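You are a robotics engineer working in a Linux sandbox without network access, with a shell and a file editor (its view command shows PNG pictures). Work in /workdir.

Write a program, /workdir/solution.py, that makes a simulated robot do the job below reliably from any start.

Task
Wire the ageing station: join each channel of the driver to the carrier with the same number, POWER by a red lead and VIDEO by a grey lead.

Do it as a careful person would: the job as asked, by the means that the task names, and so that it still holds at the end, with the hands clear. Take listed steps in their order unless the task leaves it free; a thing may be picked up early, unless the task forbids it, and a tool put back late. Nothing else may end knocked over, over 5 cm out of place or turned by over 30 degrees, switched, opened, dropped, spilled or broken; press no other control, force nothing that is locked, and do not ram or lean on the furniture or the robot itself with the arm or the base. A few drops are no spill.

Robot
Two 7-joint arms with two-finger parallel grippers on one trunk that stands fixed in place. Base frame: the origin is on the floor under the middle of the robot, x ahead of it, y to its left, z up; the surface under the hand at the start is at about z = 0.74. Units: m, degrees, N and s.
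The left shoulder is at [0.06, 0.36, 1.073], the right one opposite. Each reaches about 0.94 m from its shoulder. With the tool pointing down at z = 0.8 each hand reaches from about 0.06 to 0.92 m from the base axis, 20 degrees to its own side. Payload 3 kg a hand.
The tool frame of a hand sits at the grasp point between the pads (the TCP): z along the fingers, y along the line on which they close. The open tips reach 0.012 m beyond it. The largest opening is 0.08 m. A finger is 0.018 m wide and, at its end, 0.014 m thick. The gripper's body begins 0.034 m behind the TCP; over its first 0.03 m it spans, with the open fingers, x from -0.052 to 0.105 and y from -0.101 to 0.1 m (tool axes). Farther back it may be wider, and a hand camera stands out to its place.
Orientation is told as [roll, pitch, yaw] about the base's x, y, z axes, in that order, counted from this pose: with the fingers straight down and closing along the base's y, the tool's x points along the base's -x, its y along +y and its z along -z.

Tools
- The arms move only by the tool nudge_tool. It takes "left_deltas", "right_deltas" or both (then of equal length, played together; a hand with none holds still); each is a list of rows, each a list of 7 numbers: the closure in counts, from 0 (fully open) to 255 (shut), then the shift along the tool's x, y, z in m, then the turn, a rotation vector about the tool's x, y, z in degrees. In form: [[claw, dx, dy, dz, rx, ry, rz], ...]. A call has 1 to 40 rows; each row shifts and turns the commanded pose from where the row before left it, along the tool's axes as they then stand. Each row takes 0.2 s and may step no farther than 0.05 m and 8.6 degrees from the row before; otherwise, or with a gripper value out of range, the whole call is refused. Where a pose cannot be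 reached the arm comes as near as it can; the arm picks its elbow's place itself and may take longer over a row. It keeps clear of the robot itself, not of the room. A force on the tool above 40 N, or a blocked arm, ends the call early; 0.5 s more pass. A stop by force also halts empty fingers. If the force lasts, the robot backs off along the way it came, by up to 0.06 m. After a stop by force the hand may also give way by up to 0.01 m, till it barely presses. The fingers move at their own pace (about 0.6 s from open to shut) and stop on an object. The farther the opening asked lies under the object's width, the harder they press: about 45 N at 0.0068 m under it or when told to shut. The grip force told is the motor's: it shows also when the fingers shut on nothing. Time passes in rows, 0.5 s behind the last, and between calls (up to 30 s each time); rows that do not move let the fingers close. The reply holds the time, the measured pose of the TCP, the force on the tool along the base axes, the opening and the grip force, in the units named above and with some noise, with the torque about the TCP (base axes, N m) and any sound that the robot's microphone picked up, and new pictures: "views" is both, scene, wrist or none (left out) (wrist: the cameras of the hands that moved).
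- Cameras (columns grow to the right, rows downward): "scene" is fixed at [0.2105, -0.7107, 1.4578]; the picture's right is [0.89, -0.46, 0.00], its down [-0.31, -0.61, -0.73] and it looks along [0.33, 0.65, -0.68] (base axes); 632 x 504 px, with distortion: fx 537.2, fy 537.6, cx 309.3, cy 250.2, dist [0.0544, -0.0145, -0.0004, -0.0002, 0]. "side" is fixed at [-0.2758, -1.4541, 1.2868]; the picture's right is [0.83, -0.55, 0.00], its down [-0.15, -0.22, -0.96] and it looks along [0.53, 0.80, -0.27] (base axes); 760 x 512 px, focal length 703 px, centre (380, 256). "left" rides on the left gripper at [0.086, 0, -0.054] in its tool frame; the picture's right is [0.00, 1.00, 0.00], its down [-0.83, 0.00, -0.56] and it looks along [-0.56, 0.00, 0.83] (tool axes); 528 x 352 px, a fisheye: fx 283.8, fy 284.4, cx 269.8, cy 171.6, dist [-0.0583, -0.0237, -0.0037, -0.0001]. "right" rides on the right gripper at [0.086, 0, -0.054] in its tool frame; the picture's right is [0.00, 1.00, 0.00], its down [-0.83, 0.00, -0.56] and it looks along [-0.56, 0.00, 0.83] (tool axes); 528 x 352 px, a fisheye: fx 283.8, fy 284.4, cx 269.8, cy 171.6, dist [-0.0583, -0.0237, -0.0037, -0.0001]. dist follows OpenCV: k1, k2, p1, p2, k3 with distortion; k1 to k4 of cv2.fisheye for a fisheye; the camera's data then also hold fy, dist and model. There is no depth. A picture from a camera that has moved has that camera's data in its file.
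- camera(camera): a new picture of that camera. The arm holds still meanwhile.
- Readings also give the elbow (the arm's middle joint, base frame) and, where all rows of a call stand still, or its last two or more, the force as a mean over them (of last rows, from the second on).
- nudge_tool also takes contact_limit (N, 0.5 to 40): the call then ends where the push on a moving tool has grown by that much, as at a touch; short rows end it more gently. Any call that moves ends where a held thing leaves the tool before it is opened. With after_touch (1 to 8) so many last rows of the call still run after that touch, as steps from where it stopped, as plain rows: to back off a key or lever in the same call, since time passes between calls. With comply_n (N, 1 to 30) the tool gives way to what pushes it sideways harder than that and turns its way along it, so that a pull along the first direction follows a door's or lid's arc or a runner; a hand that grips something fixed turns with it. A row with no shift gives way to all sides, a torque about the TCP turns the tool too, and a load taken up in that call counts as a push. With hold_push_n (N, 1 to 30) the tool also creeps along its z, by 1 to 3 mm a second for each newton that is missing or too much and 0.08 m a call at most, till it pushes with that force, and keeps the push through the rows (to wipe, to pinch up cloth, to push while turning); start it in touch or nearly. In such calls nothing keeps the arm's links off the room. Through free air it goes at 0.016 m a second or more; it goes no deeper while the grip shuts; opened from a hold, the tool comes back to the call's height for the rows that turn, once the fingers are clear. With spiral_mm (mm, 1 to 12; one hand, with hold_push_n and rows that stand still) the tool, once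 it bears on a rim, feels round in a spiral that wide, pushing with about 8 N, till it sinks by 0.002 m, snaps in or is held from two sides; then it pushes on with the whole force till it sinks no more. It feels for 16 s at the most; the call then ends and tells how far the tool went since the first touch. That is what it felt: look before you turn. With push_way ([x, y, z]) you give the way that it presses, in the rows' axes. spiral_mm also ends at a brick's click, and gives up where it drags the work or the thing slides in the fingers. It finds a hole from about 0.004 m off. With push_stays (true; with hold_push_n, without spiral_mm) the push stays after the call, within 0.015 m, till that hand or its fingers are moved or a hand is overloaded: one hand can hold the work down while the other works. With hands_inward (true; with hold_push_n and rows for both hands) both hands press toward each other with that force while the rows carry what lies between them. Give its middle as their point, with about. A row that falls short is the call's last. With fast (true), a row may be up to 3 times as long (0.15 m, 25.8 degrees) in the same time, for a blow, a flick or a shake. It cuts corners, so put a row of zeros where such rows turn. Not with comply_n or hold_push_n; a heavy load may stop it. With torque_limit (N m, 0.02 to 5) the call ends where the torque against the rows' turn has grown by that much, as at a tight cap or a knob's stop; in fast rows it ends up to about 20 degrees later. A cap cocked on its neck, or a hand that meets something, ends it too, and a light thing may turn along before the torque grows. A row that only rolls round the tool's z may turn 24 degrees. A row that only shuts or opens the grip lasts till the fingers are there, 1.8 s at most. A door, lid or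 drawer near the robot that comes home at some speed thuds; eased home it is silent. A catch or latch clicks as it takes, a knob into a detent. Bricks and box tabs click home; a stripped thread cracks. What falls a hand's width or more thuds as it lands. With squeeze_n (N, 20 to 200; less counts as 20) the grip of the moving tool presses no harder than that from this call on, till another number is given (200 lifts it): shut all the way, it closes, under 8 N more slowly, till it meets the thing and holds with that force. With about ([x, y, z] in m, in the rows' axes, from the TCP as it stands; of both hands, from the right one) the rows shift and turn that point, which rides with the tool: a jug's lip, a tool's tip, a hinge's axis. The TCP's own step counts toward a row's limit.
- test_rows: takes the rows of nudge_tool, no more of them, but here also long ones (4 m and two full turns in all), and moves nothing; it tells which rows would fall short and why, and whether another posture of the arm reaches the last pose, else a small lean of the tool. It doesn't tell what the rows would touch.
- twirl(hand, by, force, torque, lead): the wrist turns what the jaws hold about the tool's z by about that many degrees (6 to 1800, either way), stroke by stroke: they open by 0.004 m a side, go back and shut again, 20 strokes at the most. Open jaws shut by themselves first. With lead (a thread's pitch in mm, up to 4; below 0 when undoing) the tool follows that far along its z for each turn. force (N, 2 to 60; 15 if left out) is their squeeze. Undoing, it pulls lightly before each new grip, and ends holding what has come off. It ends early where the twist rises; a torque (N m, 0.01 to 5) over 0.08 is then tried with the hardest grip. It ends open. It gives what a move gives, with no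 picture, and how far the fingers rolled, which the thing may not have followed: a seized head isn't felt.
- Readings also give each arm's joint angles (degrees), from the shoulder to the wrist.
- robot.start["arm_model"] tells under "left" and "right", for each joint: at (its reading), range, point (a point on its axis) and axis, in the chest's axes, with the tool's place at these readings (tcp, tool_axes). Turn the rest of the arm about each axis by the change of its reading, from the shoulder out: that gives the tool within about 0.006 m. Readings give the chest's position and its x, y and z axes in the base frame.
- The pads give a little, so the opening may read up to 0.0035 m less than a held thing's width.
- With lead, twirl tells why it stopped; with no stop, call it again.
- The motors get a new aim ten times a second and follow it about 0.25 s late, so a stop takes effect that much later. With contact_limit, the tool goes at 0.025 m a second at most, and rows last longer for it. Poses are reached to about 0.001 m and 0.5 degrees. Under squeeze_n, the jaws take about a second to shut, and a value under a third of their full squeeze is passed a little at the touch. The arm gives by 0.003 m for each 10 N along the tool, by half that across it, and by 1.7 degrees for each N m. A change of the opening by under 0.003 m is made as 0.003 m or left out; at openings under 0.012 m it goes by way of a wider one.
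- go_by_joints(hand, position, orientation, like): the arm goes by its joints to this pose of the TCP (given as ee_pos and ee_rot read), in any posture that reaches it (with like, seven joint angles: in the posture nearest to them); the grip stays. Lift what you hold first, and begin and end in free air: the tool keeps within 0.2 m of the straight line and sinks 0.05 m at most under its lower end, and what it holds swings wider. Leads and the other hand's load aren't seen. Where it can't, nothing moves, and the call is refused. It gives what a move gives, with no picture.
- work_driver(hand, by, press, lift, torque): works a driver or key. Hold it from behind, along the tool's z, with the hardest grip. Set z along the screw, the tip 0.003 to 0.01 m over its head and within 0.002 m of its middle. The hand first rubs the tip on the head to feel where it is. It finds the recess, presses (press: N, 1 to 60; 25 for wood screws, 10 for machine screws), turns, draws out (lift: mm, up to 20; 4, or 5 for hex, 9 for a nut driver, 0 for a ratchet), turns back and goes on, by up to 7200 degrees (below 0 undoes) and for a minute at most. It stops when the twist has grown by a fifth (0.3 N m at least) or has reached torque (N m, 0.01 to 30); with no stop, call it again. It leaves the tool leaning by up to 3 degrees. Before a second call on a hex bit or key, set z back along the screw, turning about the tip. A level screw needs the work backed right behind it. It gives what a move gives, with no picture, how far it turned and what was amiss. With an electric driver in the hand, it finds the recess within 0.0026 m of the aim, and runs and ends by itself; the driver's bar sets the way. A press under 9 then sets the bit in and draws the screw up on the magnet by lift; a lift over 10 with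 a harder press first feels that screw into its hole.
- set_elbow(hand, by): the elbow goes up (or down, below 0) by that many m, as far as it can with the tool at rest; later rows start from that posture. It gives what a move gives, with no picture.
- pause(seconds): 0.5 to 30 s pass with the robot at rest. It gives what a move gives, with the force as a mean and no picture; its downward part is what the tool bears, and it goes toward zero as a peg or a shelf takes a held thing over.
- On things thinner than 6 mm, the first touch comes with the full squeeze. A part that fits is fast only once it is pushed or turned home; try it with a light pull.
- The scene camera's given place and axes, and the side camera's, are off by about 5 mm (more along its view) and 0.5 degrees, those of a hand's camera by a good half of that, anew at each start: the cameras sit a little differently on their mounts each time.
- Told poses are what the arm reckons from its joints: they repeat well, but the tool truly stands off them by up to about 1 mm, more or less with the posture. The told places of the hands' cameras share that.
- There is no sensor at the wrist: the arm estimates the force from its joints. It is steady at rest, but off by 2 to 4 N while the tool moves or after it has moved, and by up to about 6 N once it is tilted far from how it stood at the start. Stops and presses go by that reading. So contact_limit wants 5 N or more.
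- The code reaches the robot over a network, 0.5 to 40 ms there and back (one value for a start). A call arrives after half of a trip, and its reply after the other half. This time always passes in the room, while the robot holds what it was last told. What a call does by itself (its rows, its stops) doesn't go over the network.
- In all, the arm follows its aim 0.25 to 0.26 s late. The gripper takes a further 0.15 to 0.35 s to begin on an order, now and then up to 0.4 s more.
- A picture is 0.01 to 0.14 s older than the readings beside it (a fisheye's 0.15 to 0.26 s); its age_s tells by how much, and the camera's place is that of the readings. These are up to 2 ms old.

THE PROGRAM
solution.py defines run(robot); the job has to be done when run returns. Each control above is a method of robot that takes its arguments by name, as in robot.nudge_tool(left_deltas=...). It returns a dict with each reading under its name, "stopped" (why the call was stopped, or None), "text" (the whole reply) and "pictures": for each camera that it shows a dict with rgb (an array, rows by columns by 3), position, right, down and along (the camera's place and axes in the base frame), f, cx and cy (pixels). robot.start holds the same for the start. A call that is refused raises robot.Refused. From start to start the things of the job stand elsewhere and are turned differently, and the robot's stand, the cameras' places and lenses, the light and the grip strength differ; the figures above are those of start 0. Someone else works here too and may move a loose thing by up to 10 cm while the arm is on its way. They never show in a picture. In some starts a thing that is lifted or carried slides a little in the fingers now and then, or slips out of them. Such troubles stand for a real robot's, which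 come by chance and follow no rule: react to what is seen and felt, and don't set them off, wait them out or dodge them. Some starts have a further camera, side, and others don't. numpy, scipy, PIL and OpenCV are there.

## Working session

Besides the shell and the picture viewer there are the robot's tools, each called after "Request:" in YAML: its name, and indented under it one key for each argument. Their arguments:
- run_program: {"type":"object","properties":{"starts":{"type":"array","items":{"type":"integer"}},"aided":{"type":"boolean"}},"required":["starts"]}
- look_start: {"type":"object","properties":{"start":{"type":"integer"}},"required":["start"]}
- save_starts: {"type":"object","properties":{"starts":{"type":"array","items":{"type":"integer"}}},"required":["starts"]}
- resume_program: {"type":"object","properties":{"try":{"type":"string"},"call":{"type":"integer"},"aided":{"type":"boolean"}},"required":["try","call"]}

Start 0 reads:
time: 0.0
left_ee_pos: [0.5786, 0.1612, 1.0445]
left_ee_rot: [0.0, 0.0, 0.0]
left_wrist_force: [0.0, 0.0, 0.0]
left_ft_torque: [0.0, 0.0, 0.0]
left_gripper_width: 0.0799
left_finger_force: 0.0
left_joint angles: [13.3, 2.8, 7.8, 119.1, -0.5, 58.0, 21.3]
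left_elbow: [0.1521, 0.3269, 1.385]
right_ee_pos: [0.5507, -0.2935, 1.0791]
right_ee_rot: [0.0, 0.1, 0.1]
right_wrist_force: [0.0, 0.0, 0.0]
right_ft_torque: [0.0, 0.0, 0.0]
right_gripper_width: 0.0799
right_finger_force: 0.0
right_joint angles: [2.8, -9.2, 4.7, 127.8, 0.8, 61.5, 7.0]
right_elbow: [0.0901, -0.3521, 1.3981]
chest position: [0.0001, -0.0, 1.0729]
chest axes: [[1.0, 0.0, 0.0], [0.0, 1.0, 0.0], [0.0, 0.0, 1.0]]
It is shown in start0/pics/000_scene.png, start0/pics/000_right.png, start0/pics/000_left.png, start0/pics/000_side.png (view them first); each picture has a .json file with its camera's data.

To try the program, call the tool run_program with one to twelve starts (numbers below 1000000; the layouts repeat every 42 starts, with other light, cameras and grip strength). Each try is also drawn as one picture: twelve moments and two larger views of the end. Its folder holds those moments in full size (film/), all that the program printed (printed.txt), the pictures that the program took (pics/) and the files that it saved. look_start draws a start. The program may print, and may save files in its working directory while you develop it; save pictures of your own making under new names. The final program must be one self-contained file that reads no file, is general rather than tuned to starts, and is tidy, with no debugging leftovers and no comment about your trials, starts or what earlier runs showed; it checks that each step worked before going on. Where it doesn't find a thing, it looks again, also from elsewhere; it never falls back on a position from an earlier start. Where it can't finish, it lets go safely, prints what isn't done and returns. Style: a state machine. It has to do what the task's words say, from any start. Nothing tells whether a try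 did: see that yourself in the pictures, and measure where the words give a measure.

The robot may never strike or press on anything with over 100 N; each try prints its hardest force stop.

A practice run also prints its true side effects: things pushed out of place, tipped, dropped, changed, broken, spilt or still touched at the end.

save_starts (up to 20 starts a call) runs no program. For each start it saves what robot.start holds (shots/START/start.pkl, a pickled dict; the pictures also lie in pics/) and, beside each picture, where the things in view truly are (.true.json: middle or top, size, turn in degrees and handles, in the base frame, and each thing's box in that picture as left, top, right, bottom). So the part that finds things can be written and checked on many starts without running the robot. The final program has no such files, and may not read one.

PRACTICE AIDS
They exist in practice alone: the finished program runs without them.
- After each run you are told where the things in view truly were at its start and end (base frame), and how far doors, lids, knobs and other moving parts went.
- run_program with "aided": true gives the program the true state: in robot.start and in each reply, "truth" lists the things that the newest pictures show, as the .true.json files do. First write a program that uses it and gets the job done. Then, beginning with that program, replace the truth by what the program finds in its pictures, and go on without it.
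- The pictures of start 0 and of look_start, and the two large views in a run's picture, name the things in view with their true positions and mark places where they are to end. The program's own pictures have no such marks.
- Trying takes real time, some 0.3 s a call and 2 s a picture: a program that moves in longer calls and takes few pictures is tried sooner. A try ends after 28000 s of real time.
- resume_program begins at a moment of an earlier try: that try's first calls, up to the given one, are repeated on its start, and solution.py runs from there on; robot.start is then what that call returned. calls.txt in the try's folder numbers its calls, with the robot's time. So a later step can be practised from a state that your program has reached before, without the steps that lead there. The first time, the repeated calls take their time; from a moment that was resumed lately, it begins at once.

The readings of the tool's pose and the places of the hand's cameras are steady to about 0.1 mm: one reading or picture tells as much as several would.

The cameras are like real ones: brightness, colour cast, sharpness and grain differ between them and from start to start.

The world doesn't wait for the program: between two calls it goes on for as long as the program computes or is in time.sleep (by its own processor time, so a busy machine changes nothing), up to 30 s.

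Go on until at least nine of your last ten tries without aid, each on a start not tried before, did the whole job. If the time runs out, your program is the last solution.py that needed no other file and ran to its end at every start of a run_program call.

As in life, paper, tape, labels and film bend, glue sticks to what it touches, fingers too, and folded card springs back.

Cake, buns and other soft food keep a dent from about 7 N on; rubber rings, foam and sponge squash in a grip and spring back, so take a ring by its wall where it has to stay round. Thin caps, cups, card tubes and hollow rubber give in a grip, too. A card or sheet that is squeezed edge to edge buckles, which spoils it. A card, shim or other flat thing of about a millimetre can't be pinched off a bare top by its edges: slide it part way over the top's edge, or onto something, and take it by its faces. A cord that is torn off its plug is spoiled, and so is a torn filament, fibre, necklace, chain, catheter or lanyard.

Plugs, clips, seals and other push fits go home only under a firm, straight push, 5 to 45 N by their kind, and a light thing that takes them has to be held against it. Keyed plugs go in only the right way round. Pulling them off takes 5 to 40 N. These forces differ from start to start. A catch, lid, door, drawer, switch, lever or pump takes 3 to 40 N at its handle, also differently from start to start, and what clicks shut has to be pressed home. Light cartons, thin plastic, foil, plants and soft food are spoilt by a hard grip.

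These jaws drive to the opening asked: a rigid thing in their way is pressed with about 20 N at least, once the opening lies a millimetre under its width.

```bash
cd /workdir; ls -laR . | head -60; nproc; free -g; python3 -c "import cv2, numpy, scipy; print(cv2.__version__, numpy.__version__, scipy.__version__)"; python3 --version
```

```text
.:
total 16
drwxr-xr-x  4 agent agent 4096 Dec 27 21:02 .
drwxr-xr-x 22 root  root  4096 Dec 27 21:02 ..
drwxr-xr-x  2 agent agent 4096 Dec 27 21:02 pics
drwxr-xr-x  3 agent agent 4096 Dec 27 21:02 start0

./pics:
total 8
drwxr-xr-x 2 agent agent 4096 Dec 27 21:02 .
drwxr-xr-x 4 agent agent 4096 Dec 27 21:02 ..

./start0:
total 12
drwxr-xr-x 3 agent agent 4096 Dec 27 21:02 .
drwxr-xr-x 4 agent agent 4096 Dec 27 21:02 ..
drwxr-xr-x 2 agent agent 4096 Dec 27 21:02 pics

./start0/pics:
total 1508
drwxr-xr-x 2 agent agent   4096 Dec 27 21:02 .
drwxr-xr-x 3 agent agent   4096 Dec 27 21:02 ..
-rw-r--r-- 1 agent agent    274 Jan  1  1970 000_left.json
-rw-r--r-- 1 agent agent 257490 Jan  1  1970 000_left.png
-rw-r--r-- 1 agent agent    276 Jan  1  1970 000_right.json
-rw-r--r-- 1 agent agent 257629 Jan  1  1970 000_right.png
-rw-r--r-- 1 agent agent    278 Jan  1  1970 000_scene.json
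-rw-r--r-- 1 agent agent 452397 Jan  1  1970 000_scene.png
-rw-r--r-- 1 agent agent    200 Jan  1  1970 000_side.json
-rw-r--r-- 1 agent agent 547863 Jan  1  1970 000_side.png
2
               total        used        free      shared  buff/cache   available
Mem:               3           0           3           0           0           3
Swap:              0           0           0
4.12.0 2.3.5 1.16.1
Python 3.13.15
```

View /workdir/start0/pics/000_scene.png

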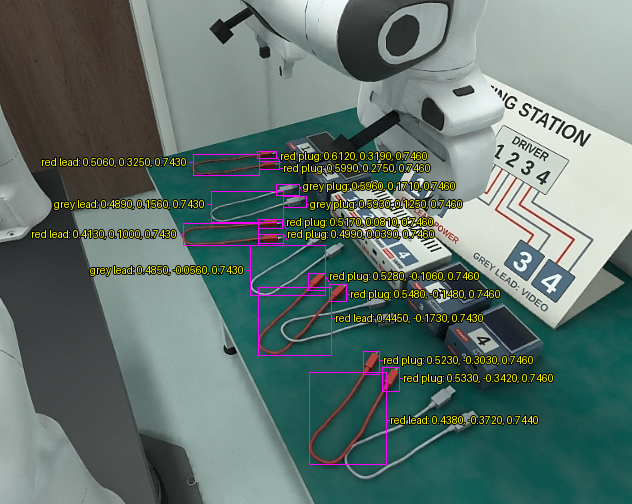

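View /workdir/start0/pics/000_right.png

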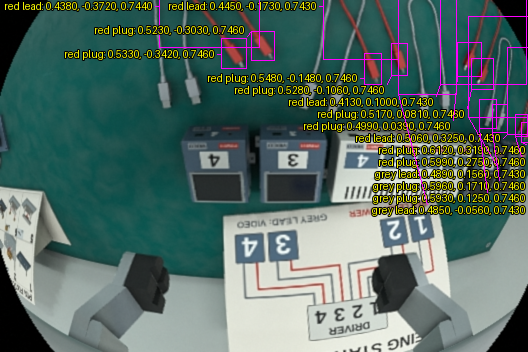

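View /workdir/start0/pics/000_left.png

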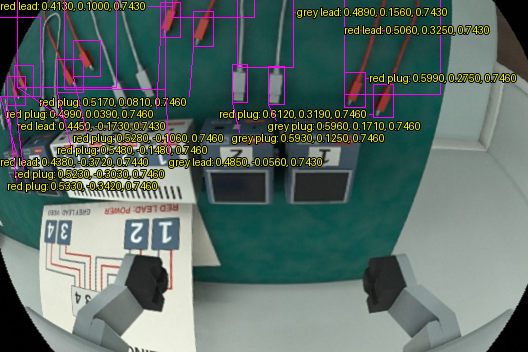

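View /workdir/start0/pics/000_side.png

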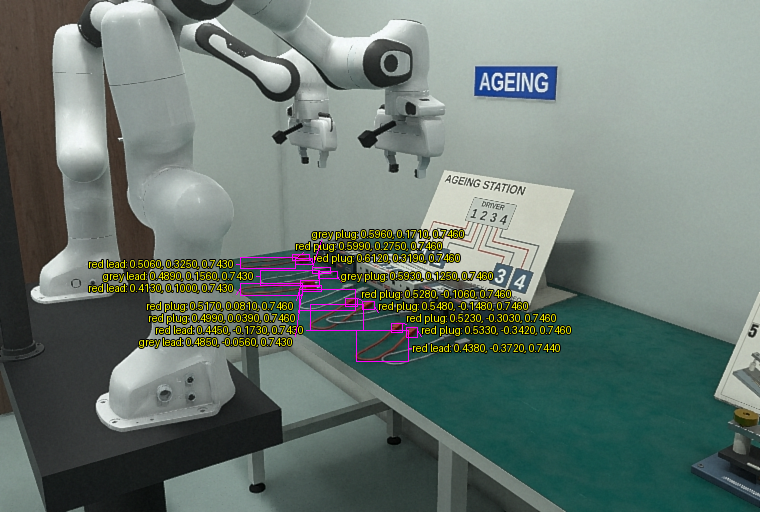

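Request:
save_starts:
  starts: [0,1,2,3,4,5,6,7,8,9,10,11,12,13,14,15,16,17,18,19]

```text
shots/0: start.pkl, pics/000_scene.true.json, pics/000_right.true.json, pics/000_left.true.json, pics/000_side.true.json
shots/1: start.pkl, pics/000_scene.true.json, pics/000_right.true.json, pics/000_left.true.json, pics/000_side.true.json
shots/2: start.pkl, pics/000_scene.true.json, pics/000_right.true.json, pics/000_left.true.json, pics/000_side.true.json
shots/3: start.pkl, pics/000_scene.true.json, pics/000_right.true.json, pics/000_left.true.json, pics/000_side.true.json
shots/4: start.pkl, pics/000_scene.true.json, pics/000_right.true.json, pics/000_left.true.json, pics/000_side.true.json
shots/5: start.pkl, pics/000_scene.true.json, pics/000_right.true.json, pics/000_left.true.json, pics/000_side.true.json
shots/6: start.pkl, pics/000_scene.true.json, pics/000_right.true.json, pics/000_left.true.json, pics/000_side.true.json
shots/7: start.pkl, pics/000_scene.true.json, pics/000_right.true.json, pics/000_left.true.json, pics/000_side.true.json
shots/8: start.pkl, pics/000_scene.true.json, pics/000_right.true.json, pics/000_left.true.json, pics/000_side.true.json
shots/9: start.pkl, pics/000_scene.true.json, pics/000_right.true.json, pics/000_left.true.json, pics/000_side.true.json
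shots/10: start.pkl, pics/000_scene.true.json, pics/000_right.true.json, pics/000_left.true.json, pics/000_side.true.json
shots/11: start.pkl, pics/000_scene.true.json, pics/000_right.true.json, pics/000_left.true.json, pics/000_side.true.json
shots/12: start.pkl, pics/000_scene.true.json, pics/000_right.true.json, pics/000_left.true.json, pics/000_side.true.json
shots/13: start.pkl, pics/000_scene.true.json, pics/000_right.true.json, pics/000_left.true.json, pics/000_side.true.json
shots/14: start.pkl, pics/000_scene.true.json, pics/000_right.true.json, pics/000_left.true.json, pics/000_side.true.json
shots/15: start.pkl, pics/000_scene.true.json, pics/000_right.true.json, pics/000_left.true.json, pics/000_side.true.json
shots/16: start.pkl, pics/000_scene.true.json, pics/000_right.true.json, pics/000_left.true.json, pics/000_side.true.json
shots/17: start.pkl, pics/000_scene.true.json, pics/000_right.true.json, pics/000_left.true.json, pics/000_side.true.json
shots/18: start.pkl, pics/000_scene.true.json, pics/000_right.true.json, pics/000_left.true.json, pics/000_side.true.json
shots/19: start.pkl, pics/000_scene.true.json, pics/000_right.true.json, pics/000_left.true.json, pics/000_side.true.json
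```

```bash
cd /workdir; cat start0/pics/*.json; ls -R shots | head -50
```

```text
{"position": [0.4923, 0.1611, 1.0985], "right": [0.0002, 1.0, 0.0006], "down": [0.8266, -0.0005, 0.5629], "along": [0.5629, 0.0004, -0.8266], "f": 283.8, "cx": 269.8, "cy": 171.6, "fy": 284.4, "dist": [-0.0583, -0.0237, -0.0037, -0.0001], "model": "fisheye", "age_s": 0.244}{"position": [0.4646, -0.2936, 1.1332], "right": [-0.0016, 1.0, -0.0002], "down": [0.8285, 0.0015, 0.5601], "along": [0.5601, 0.0007, -0.8285], "f": 283.8, "cx": 269.8, "cy": 171.6, "fy": 284.4, "dist": [-0.0583, -0.0237, -0.0037, -0.0001], "model": "fisheye", "age_s": 0.251}{"position": [0.2105, -0.7107, 1.4578], "right": [0.8902, -0.4555, 0.0], "down": [-0.3099, -0.6055, -0.733], "along": [0.3339, 0.6525, -0.6802], "f": 537.2, "cx": 309.3, "cy": 250.2, "fy": 537.6, "dist": [0.0544, -0.0145, -0.0004, -0.0002, 0], "model": "radial", "age_s": 0.116}{"position": [-0.2758, -1.4541, 1.2868], "right": [0.8346, -0.5509, 0.0], "down": [-0.1463, -0.2217, -0.9641], "along": [0.5311, 0.8046, -0.2656], "f": 703.4, "cx": 380.0, "cy": 256.0, "age_s": 0.097}shots:
0
1
10
11
12
13
14
15
16
17
18
19
2
3
4
5
6
7
8
9

shots/0:
pics
start.pkl

shots/0/pics:
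000_left.json
000_left.png
000_left.true.json
000_right.json
000_right.png
000_right.true.json
000_scene.json
000_scene.png
000_scene.true.json
000_side.json
000_side.png
000_side.true.json

shots/1:
pics
start.pkl

shots/1/pics:
000_left.json
000_left.png
000_left.true.json
000_right.json
000_right.png
```

```bash
cd /workdir; cat shots/0/pics/000_scene.true.json; echo; python3 -c "
import pickle,pprint
d=pickle.load(open('shots/0/start.pkl','rb'))
for k,v in d.items():
    if k=='pictures':
        for c,p in v.items():
            print(c,{a:(b if a!='rgb' else b.shape) for a,b in p.items()})
    else: print(k,v)
"
```

```text
{"time_s": 0.0, "things": [{"name": "red lead", "centre": [0.506, 0.325, 0.743], "corners": [[0.591, 0.325, 0.746], [0.449, 0.359, 0.742], [0.442, 0.324, 0.742], [0.578, 0.281, 0.746]], "top_z": 0.746, "box": [193, 154, 259, 175]}, {"name": "red plug", "centre": [0.612, 0.319, 0.746], "size": [0.012, 0.012, 0.048], "yaw": -106.0, "tilt": 90, "foot_top_z": [0.74, 0.752], "box": [257, 151, 276, 158]}, {"name": "red plug", "centre": [0.599, 0.275, 0.746], "size": [0.012, 0.012, 0.048], "yaw": -106.0, "tilt": 90, "foot_top_z": [0.74, 0.752], "box": [259, 161, 279, 169]}, {"name": "red lead", "centre": [0.413, 0.1, 0.743], "corners": [[0.497, 0.089, 0.746], [0.359, 0.14, 0.742], [0.348, 0.106, 0.742], [0.479, 0.047, 0.746]], "top_z": 0.746, "box": [183, 223, 258, 245]}, {"name": "red plug", "centre": [0.517, 0.081, 0.746], "size": [0.012, 0.012, 0.048], "yaw": -113.0, "tilt": 90, "foot_top_z": [0.74, 0.752], "box": [258, 219, 282, 228]}, {"name": "red plug", "centre": [0.499, 0.039, 0.746], "size": [0.012, 0.012, 0.048], "yaw": -113.0, "tilt": 90, "foot_top_z": [0.74, 0.752], "box": [258, 234, 283, 243]}, {"name": "red lead", "centre": [0.445, -0.173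, 0.743], "corners": [[0.529, -0.158, 0.747], [0.508, -0.115, 0.746], [0.379, -0.185, 0.742], [0.398, -0.217, 0.742]], "top_z": 0.747, "box": [258, 287, 331, 355]}, {"name": "red plug", "centre": [0.528, -0.106, 0.746], "size": [0.012, 0.012, 0.048], "yaw": -64.0, "tilt": 90, "foot_top_z": [0.74, 0.752], "box": [308, 273, 325, 290]}, {"name": "red plug", "centre": [0.548, -0.148, 0.746], "size": [0.012, 0.012, 0.048], "yaw": -63.0, "tilt": 88, "foot_top_z": [0.74, 0.753], "box": [329, 284, 346, 301]}, {"name": "red lead", "centre": [0.438, -0.372, 0.744], "corners": [[0.515, -0.353, 0.746], [0.504, -0.314, 0.746], [0.372, -0.387, 0.743], [0.387, -0.416, 0.745]], "top_z": 0.746, "box": [309, 372, 386, 464]}, {"name": "red plug", "centre": [0.523, -0.303, 0.746], "size": [0.012, 0.012, 0.048], "yaw": -58.0, "tilt": 90, "foot_top_z": [0.74, 0.752], "box": [363, 351, 379, 374]}, {"name": "red plug", "centre": [0.533, -0.342, 0.746], "size": [0.012, 0.012, 0.048], "yaw": -59.0, "tilt": 90, "foot_top_z": [0.74, 0.752], "box": [382, 367, 399, 391]}, {"name": "grey lead", "centre": [0.489, 0.156, 0.743], "corners": [[0.573, 0.173, 0.746], [0.426, 0.178, 0.742], [0.427, 0.142, 0.742], [0.569, 0.127, 0.746]], "top_z": 0.746, "box": [211, 191, 283, 222]}, {"name": "grey plug", "centre": [0.596, 0.171, 0.746], "size": [0.016, 0.012, 0.051], "yaw": -95.0, "tilt": 90, "foot_top_z": [0.74, 0.752], "box": [276, 184, 299, 195]}, {"name": "grey plug", "centre": [0.593, 0.125, 0.746], "size": [0.016, 0.012, 0.051], "yaw": -95.0, "tilt": 90, "foot_top_z": [0.74, 0.752], "box": [283, 196, 306, 207]}, {"name": "grey lead", "centre": [0.485, -0.056, 0.743], "corners": [[0.57, -0.056, 0.746], [0.557, -0.012, 0.746], [0.418, -0.057, 0.742], [0.43, -0.091, 0.742]], "top_z": 0.746, "box": [250, 245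, 325, 295]}]}
stopped None
text time: 0.0
left_ee_pos: [0.5786, 0.1612, 1.0445]
left_ee_rot: [0.0, 0.0, 0.0]
left_wrist_force: [0.0, 0.0, 0.0]
left_ft_torque: [0.0, 0.0, 0.0]
left_gripper_width: 0.0799
left_finger_force: 0.0
left_joint angles: [13.3, 2.8, 7.8, 119.1, -0.5, 58.0, 21.3]
left_elbow: [0.1521, 0.3269, 1.385]
right_ee_pos: [0.5507, -0.2935, 1.0791]
right_ee_rot: [0.0, 0.1, 0.1]
right_wrist_force: [0.0, 0.0, 0.0]
right_ft_torque: [0.0, 0.0, 0.0]
right_gripper_width: 0.0799
right_finger_force: 0.0
right_joint angles: [2.8, -9.2, 4.7, 127.8, 0.8, 61.5, 7.0]
right_elbow: [0.0901, -0.3521, 1.3981]
chest position: [0.0001, -0.0, 1.0729]
chest axes: [[1.0, 0.0, 0.0], [0.0, 1.0, 0.0], [0.0, 0.0, 1.0]]
time 0.0
left_ee_pos [0.5786, 0.1612, 1.0445]
left_ee_rot [0.0, 0.0, 0.0]
left_wrist_force [0.0, 0.0, 0.0]
left_ft_torque [0.0, 0.0, 0.0]
left_gripper_width 0.0799
left_finger_force 0.0
left_joint angles [13.3, 2.8, 7.8, 119.1, -0.5, 58.0, 21.3]
left_elbow [0.1521, 0.3269, 1.385]
right_ee_pos [0.5507, -0.2935, 1.0791]
right_ee_rot [0.0, 0.1, 0.1]
right_wrist_force [0.0, 0.0, 0.0]
right_ft_torque [0.0, 0.0, 0.0]
right_gripper_width 0.0799
right_finger_force 0.0
right_joint angles [2.8, -9.2, 4.7, 127.8, 0.8, 61.5, 7.0]
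right_elbow [0.0901, -0.3521, 1.3981]
chest position [0.0001, -0.0, 1.0729]
chest axes [[1.0, 0.0, 0.0], [0.0, 1.0, 0.0], [0.0, 0.0, 1.0]]
scene {'position': array([ 0.2105, -0.7107,  1.4578]), 'right': array([ 0.8902, -0.4555,  0.    ]), 'down': array([-0.3099, -0.6055, -0.733 ]), 'along': array([ 0.3339,  0.6525, -0.6802]), 'f': 537.2, 'cx': 309.3, 'cy': 250.2, 'fy': 537.6, 'dist': array([ 0.0544, -0.0145, -0.0004, -0.0002,  0.    ]), 'model': 'radial', 'age_s': 0.116, 'rgb': (504, 632, 3)}
right {'position': array([ 0.4646, -0.2936,  1.1332]), 'right': array([-1.6e-03,  1.0e+00, -2.0e-04]), 'down': array([0.8285, 0.0015, 0.5601]), 'along': array([ 5.601e-01,  7.000e-04, -8.285e-01]), 'f': 283.8, 'cx': 269.8, 'cy': 171.6, 'fy': 284.4, 'dist': array([-0.0583, -0.0237, -0.0037, -0.0001]), 'model': 'fisheye', 'age_s': 0.251, 'rgb': (352, 528, 3)}
left {'position': array([0.4923, 0.1611, 1.0985]), 'right': array([2.e-04, 1.e+00, 6.e-04]), 'down': array([ 8.266e-01, -5.000e-04,  5.629e-01]), 'along': array([ 5.629e-01,  4.000e-04, -8.266e-01]), 'f': 283.8, 'cx': 269.8, 'cy': 171.6, 'fy': 284.4, 'dist': array([-0.0583, -0.0237, -0.0037, -0.0001]), 'model': 'fisheye', 'age_s': 0.244, 'rgb': (352, 528, 3)}
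side {'position': array([-0.2758, -1.4541,  1.2868]), 'right': array([ 0.8346, -0.5509,  0.    ]), 'down': array([-0.1463, -0.2217, -0.9641]), 'along': array([ 0.5311,  0.8046, -0.2656]), 'f': 703.4, 'cx': 380.0, 'cy': 256.0, 'age_s': 0.097, 'rgb': (512, 760, 3)}
arm_model {'left': {'at': [13.27, 2.84, 7.78, 119.14, -0.45, 58.03, 21.28], 'range': [[-164.0, 164.0], [-99.0, 99.0], [-164.0, 164.0], [6.0, 174.0], [-164.0, 164.0], [-33.0, 179.0], [-209.0, 119.0]], 'point': [[0.06, 0.36, 0.0], [0.06, 0.36, 0.0], [0.0752, 0.3564, 0.3156], [0.1521, 0.3268, 0.3116], [0.4966, 0.1933, 0.1784], [0.4966, 0.1933, 0.1784], [0.5787, 0.1613, 0.0714]], 'axis': [[0.0, 0.0, -1.0], [0.2296, 0.9733, 0.0], [-0.0482, 0.0114, -0.9988], [0.3591, 0.9333, -0.0067], [-0.7907, 0.308, 0.5291], [0.363, 0.9318, 0.0], [-0.0004, 0.0001, 1.0]], 'slides': [False, False, False, False, False, False, False], 'tcp': [0.5787, 0.1613, -0.0286], 'tool_axes': [[-1.0, 0.0001, -0.0004], [0.0001, 1.0, -0.0001], [0.0004, -0.0001, -1.0]]}, 'right': {'at': [2.83, -9.17, 4.72, 127.81, 0.83, 61.48, 7.01], 'range': [[-164.0, 164.0], [-99.0, 99.0], [-164.0, 164.0], [6.0, 174.0], [-164.0, 164.0], [-33.0, 179.0], [-209.0, 119.0]], 'point': [[0.06, -0.36, 0.0], [0.06, -0.36, 0.0], [0.0097, -0.3625, 0.312], [0.0904, -0.3517, 0.3251], [0.4639, -0.3041, 0.2132], [0.4639, -0.3041, 0.2132], [0.551, -0.2933, 0.106]], 'axis': [[0.0, 0.0, 1.0], [-0.0494, 0.9988, 0.0], [-0.1591, -0.0079, 0.9872], [-0.1304, 0.9914, -0.0131], [0.8707, 0.1082, -0.4798], [-0.1235, 0.9923, -0.0004], [-0.0026, -0.0007, -1.0]], 'slides': [False, False, False, False, False, False, False], 'tcp': [0.5507, -0.2933, 0.006], 'tool_axes': [[-1.0, -0.0014, 0.0026], [-0.0014, 1.0, -0.0007], [-0.0026, -0.0007, -1.0]]}}
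```

Request:
save_starts:
  starts: [20,21,22,23,24,25,26,27,28,29,30,31,32,33,34,35,36,37,38,39]

```text
shots/20: start.pkl, pics/000_scene.true.json, pics/000_right.true.json, pics/000_left.true.json, pics/000_side.true.json
shots/21: start.pkl, pics/000_scene.true.json, pics/000_right.true.json, pics/000_left.true.json, pics/000_side.true.json
shots/22: start.pkl, pics/000_scene.true.json, pics/000_right.true.json, pics/000_left.true.json, pics/000_side.true.json
shots/23: start.pkl, pics/000_scene.true.json, pics/000_right.true.json, pics/000_left.true.json, pics/000_side.true.json
shots/24: start.pkl, pics/000_scene.true.json, pics/000_right.true.json, pics/000_left.true.json, pics/000_side.true.json
shots/25: start.pkl, pics/000_scene.true.json, pics/000_right.true.json, pics/000_left.true.json, pics/000_side.true.json
shots/26: start.pkl, pics/000_scene.true.json, pics/000_right.true.json, pics/000_left.true.json, pics/000_side.true.json
shots/27: start.pkl, pics/000_scene.true.json, pics/000_right.true.json, pics/000_left.true.json, pics/000_side.true.json
shots/28: start.pkl, pics/000_scene.true.json, pics/000_right.true.json, pics/000_left.true.json, pics/000_side.true.json
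shots/29: start.pkl, pics/000_scene.true.json, pics/000_right.true.json, pics/000_left.true.json, pics/000_side.true.json
shots/30: start.pkl, pics/000_scene.true.json, pics/000_right.true.json, pics/000_left.true.json, pics/000_side.true.json
shots/31: start.pkl, pics/000_scene.true.json, pics/000_right.true.json, pics/000_left.true.json, pics/000_side.true.json
shots/32: start.pkl, pics/000_scene.true.json, pics/000_right.true.json, pics/000_left.true.json, pics/000_side.true.json
shots/33: start.pkl, pics/000_scene.true.json, pics/000_right.true.json, pics/000_left.true.json, pics/000_side.true.json
shots/34: start.pkl, pics/000_scene.true.json, pics/000_right.true.json, pics/000_left.true.json, pics/000_side.true.json
shots/35: start.pkl, pics/000_scene.true.json, pics/000_right.true.json, pics/000_left.true.json, pics/000_side.true.json
shots/36: start.pkl, pics/000_scene.true.json, pics/000_right.true.json, pics/000_left.true.json, pics/000_side.true.json
shots/37: start.pkl, pics/000_scene.true.json, pics/000_right.true.json, pics/000_left.true.json, pics/000_side.true.json
shots/38: start.pkl, pics/000_scene.true.json, pics/000_right.true.json, pics/000_left.true.json, pics/000_side.true.json
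shots/39: start.pkl, pics/000_scene.true.json, pics/000_right.true.json, pics/000_left.true.json, pics/000_side.true.json
```

Request:
save_starts:
  starts: [40,41]

```text
shots/40: start.pkl, pics/000_scene.true.json, pics/000_right.true.json, pics/000_left.true.json, pics/000_side.true.json
shots/41: start.pkl, pics/000_scene.true.json, pics/000_right.true.json, pics/000_left.true.json, pics/000_side.true.json
```

```bash
cd /workdir; mkdir -p tmp; cat > tmp/mont.py <<'E'
import cv2,sys,numpy as np
def mont(files,cols,out,scale=1.0):
    ims=[cv2.imread(f) if isinstance(f,str) else f for f in files]
    ims=[cv2.resize(i,None,fx=scale,fy=scale,interpolation=cv2.INTER_CUBIC if scale>1 else cv2.INTER_AREA) for i in ims]
    h=max(i.shape[0] for i in ims);w=max(i.shape[1] for i in ims)
    rows=(len(ims)+cols-1)//cols
    M=np.zeros((rows*h,cols*w,3),np.uint8)
    for k,i in enumerate(ims):
        M[k//cols*h:k//cols*h+i.shape[0],k%cols*w:k%cols*w+i.shape[1]]=i
    cv2.imwrite(out,M)
if __name__=='__main__':
    mont(sys.argv[4:],int(sys.argv[1]),sys.argv[3],float(sys.argv[2]))
E
python3 tmp/mont.py 3 1 tmp/m.png shots/{0,1,2,3,4,5}/pics/000_scene.png
python3 tmp/mont.py 2 1.8 tmp/m2.png shots/{0,1}/pics/000_{right,left}.png
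python3 - <<'E'
import json
for s in range(3):
  names=set()
  for c in ['scene','left','right','side']:
    d=json.load(open(f'/workdir/shots/{s}/pics/000_{c}.true.json'))
    print(s,c,len(d['things']),[t['name'] for t in d['things']])
E
```

```text
0 scene 16 ['red lead', 'red plug', 'red plug', 'red lead', 'red plug', 'red plug', 'red lead', 'red plug', 'red plug', 'red lead', 'red plug', 'red plug', 'grey lead', 'grey plug', 'grey plug', 'grey lead']
0 left 16 ['red lead', 'red plug', 'red plug', 'red lead', 'red plug', 'red plug', 'red lead', 'red plug', 'red plug', 'red lead', 'red plug', 'red plug', 'grey lead', 'grey plug', 'grey plug', 'grey lead']
0 right 16 ['red lead', 'red plug', 'red plug', 'red lead', 'red plug', 'red plug', 'red lead', 'red plug', 'red plug', 'red lead', 'red plug', 'red plug', 'grey lead', 'grey plug', 'grey plug', 'grey lead']
0 side 16 ['red lead', 'red plug', 'red plug', 'red lead', 'red plug', 'red plug', 'red lead', 'red plug', 'red plug', 'red lead', 'red plug', 'red plug', 'grey lead', 'grey plug', 'grey plug', 'grey lead']
1 scene 16 ['red lead', 'red plug', 'red plug', 'red lead', 'red plug', 'red plug', 'red lead', 'red plug', 'red plug', 'red lead', 'red plug', 'red plug', 'grey lead', 'grey plug', 'grey plug', 'grey lead']
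1 left 16 ['red lead', 'red plug', 'red plug', 'red lead', 'red plug', 'red plug', 'red lead', 'red plug', 'red plug', 'red lead', 'red plug', 'red plug', 'grey lead', 'grey plug', 'grey plug', 'grey lead']
1 right 16 ['red lead', 'red plug', 'red plug', 'red lead', 'red plug', 'red plug', 'red lead', 'red plug', 'red plug', 'red lead', 'red plug', 'red plug', 'grey lead', 'grey plug', 'grey plug', 'grey lead']
1 side 16 ['red lead', 'red plug', 'red plug', 'red lead', 'red plug', 'red plug', 'red lead', 'red plug', 'red plug', 'red lead', 'red plug', 'red plug', 'grey lead', 'grey plug', 'grey plug', 'grey lead']
2 scene 16 ['red lead', 'red plug', 'red plug', 'red lead', 'red plug', 'red plug', 'red lead', 'red plug', 'red plug', 'red lead', 'red plug', 'red plug', 'grey lead', 'grey plug', 'grey plug', 'grey lead']
2 left 16 ['red lead', 'red plug', 'red plug', 'red lead', 'red plug', 'red plug', 'red lead', 'red plug', 'red plug', 'red lead', 'red plug', 'red plug', 'grey lead', 'grey plug', 'grey plug', 'grey lead']
2 right 16 ['red lead', 'red plug', 'red plug', 'red lead', 'red plug', 'red plug', 'red lead', 'red plug', 'red plug', 'red lead', 'red plug', 'red plug', 'grey lead', 'grey plug', 'grey plug', 'grey lead']
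2 side 16 ['red lead', 'red plug', 'red plug', 'red lead', 'red plug', 'red plug', 'red lead', 'red plug', 'red plug', 'red lead', 'red plug', 'red plug', 'grey lead', 'grey plug', 'grey plug', 'grey lead']
```

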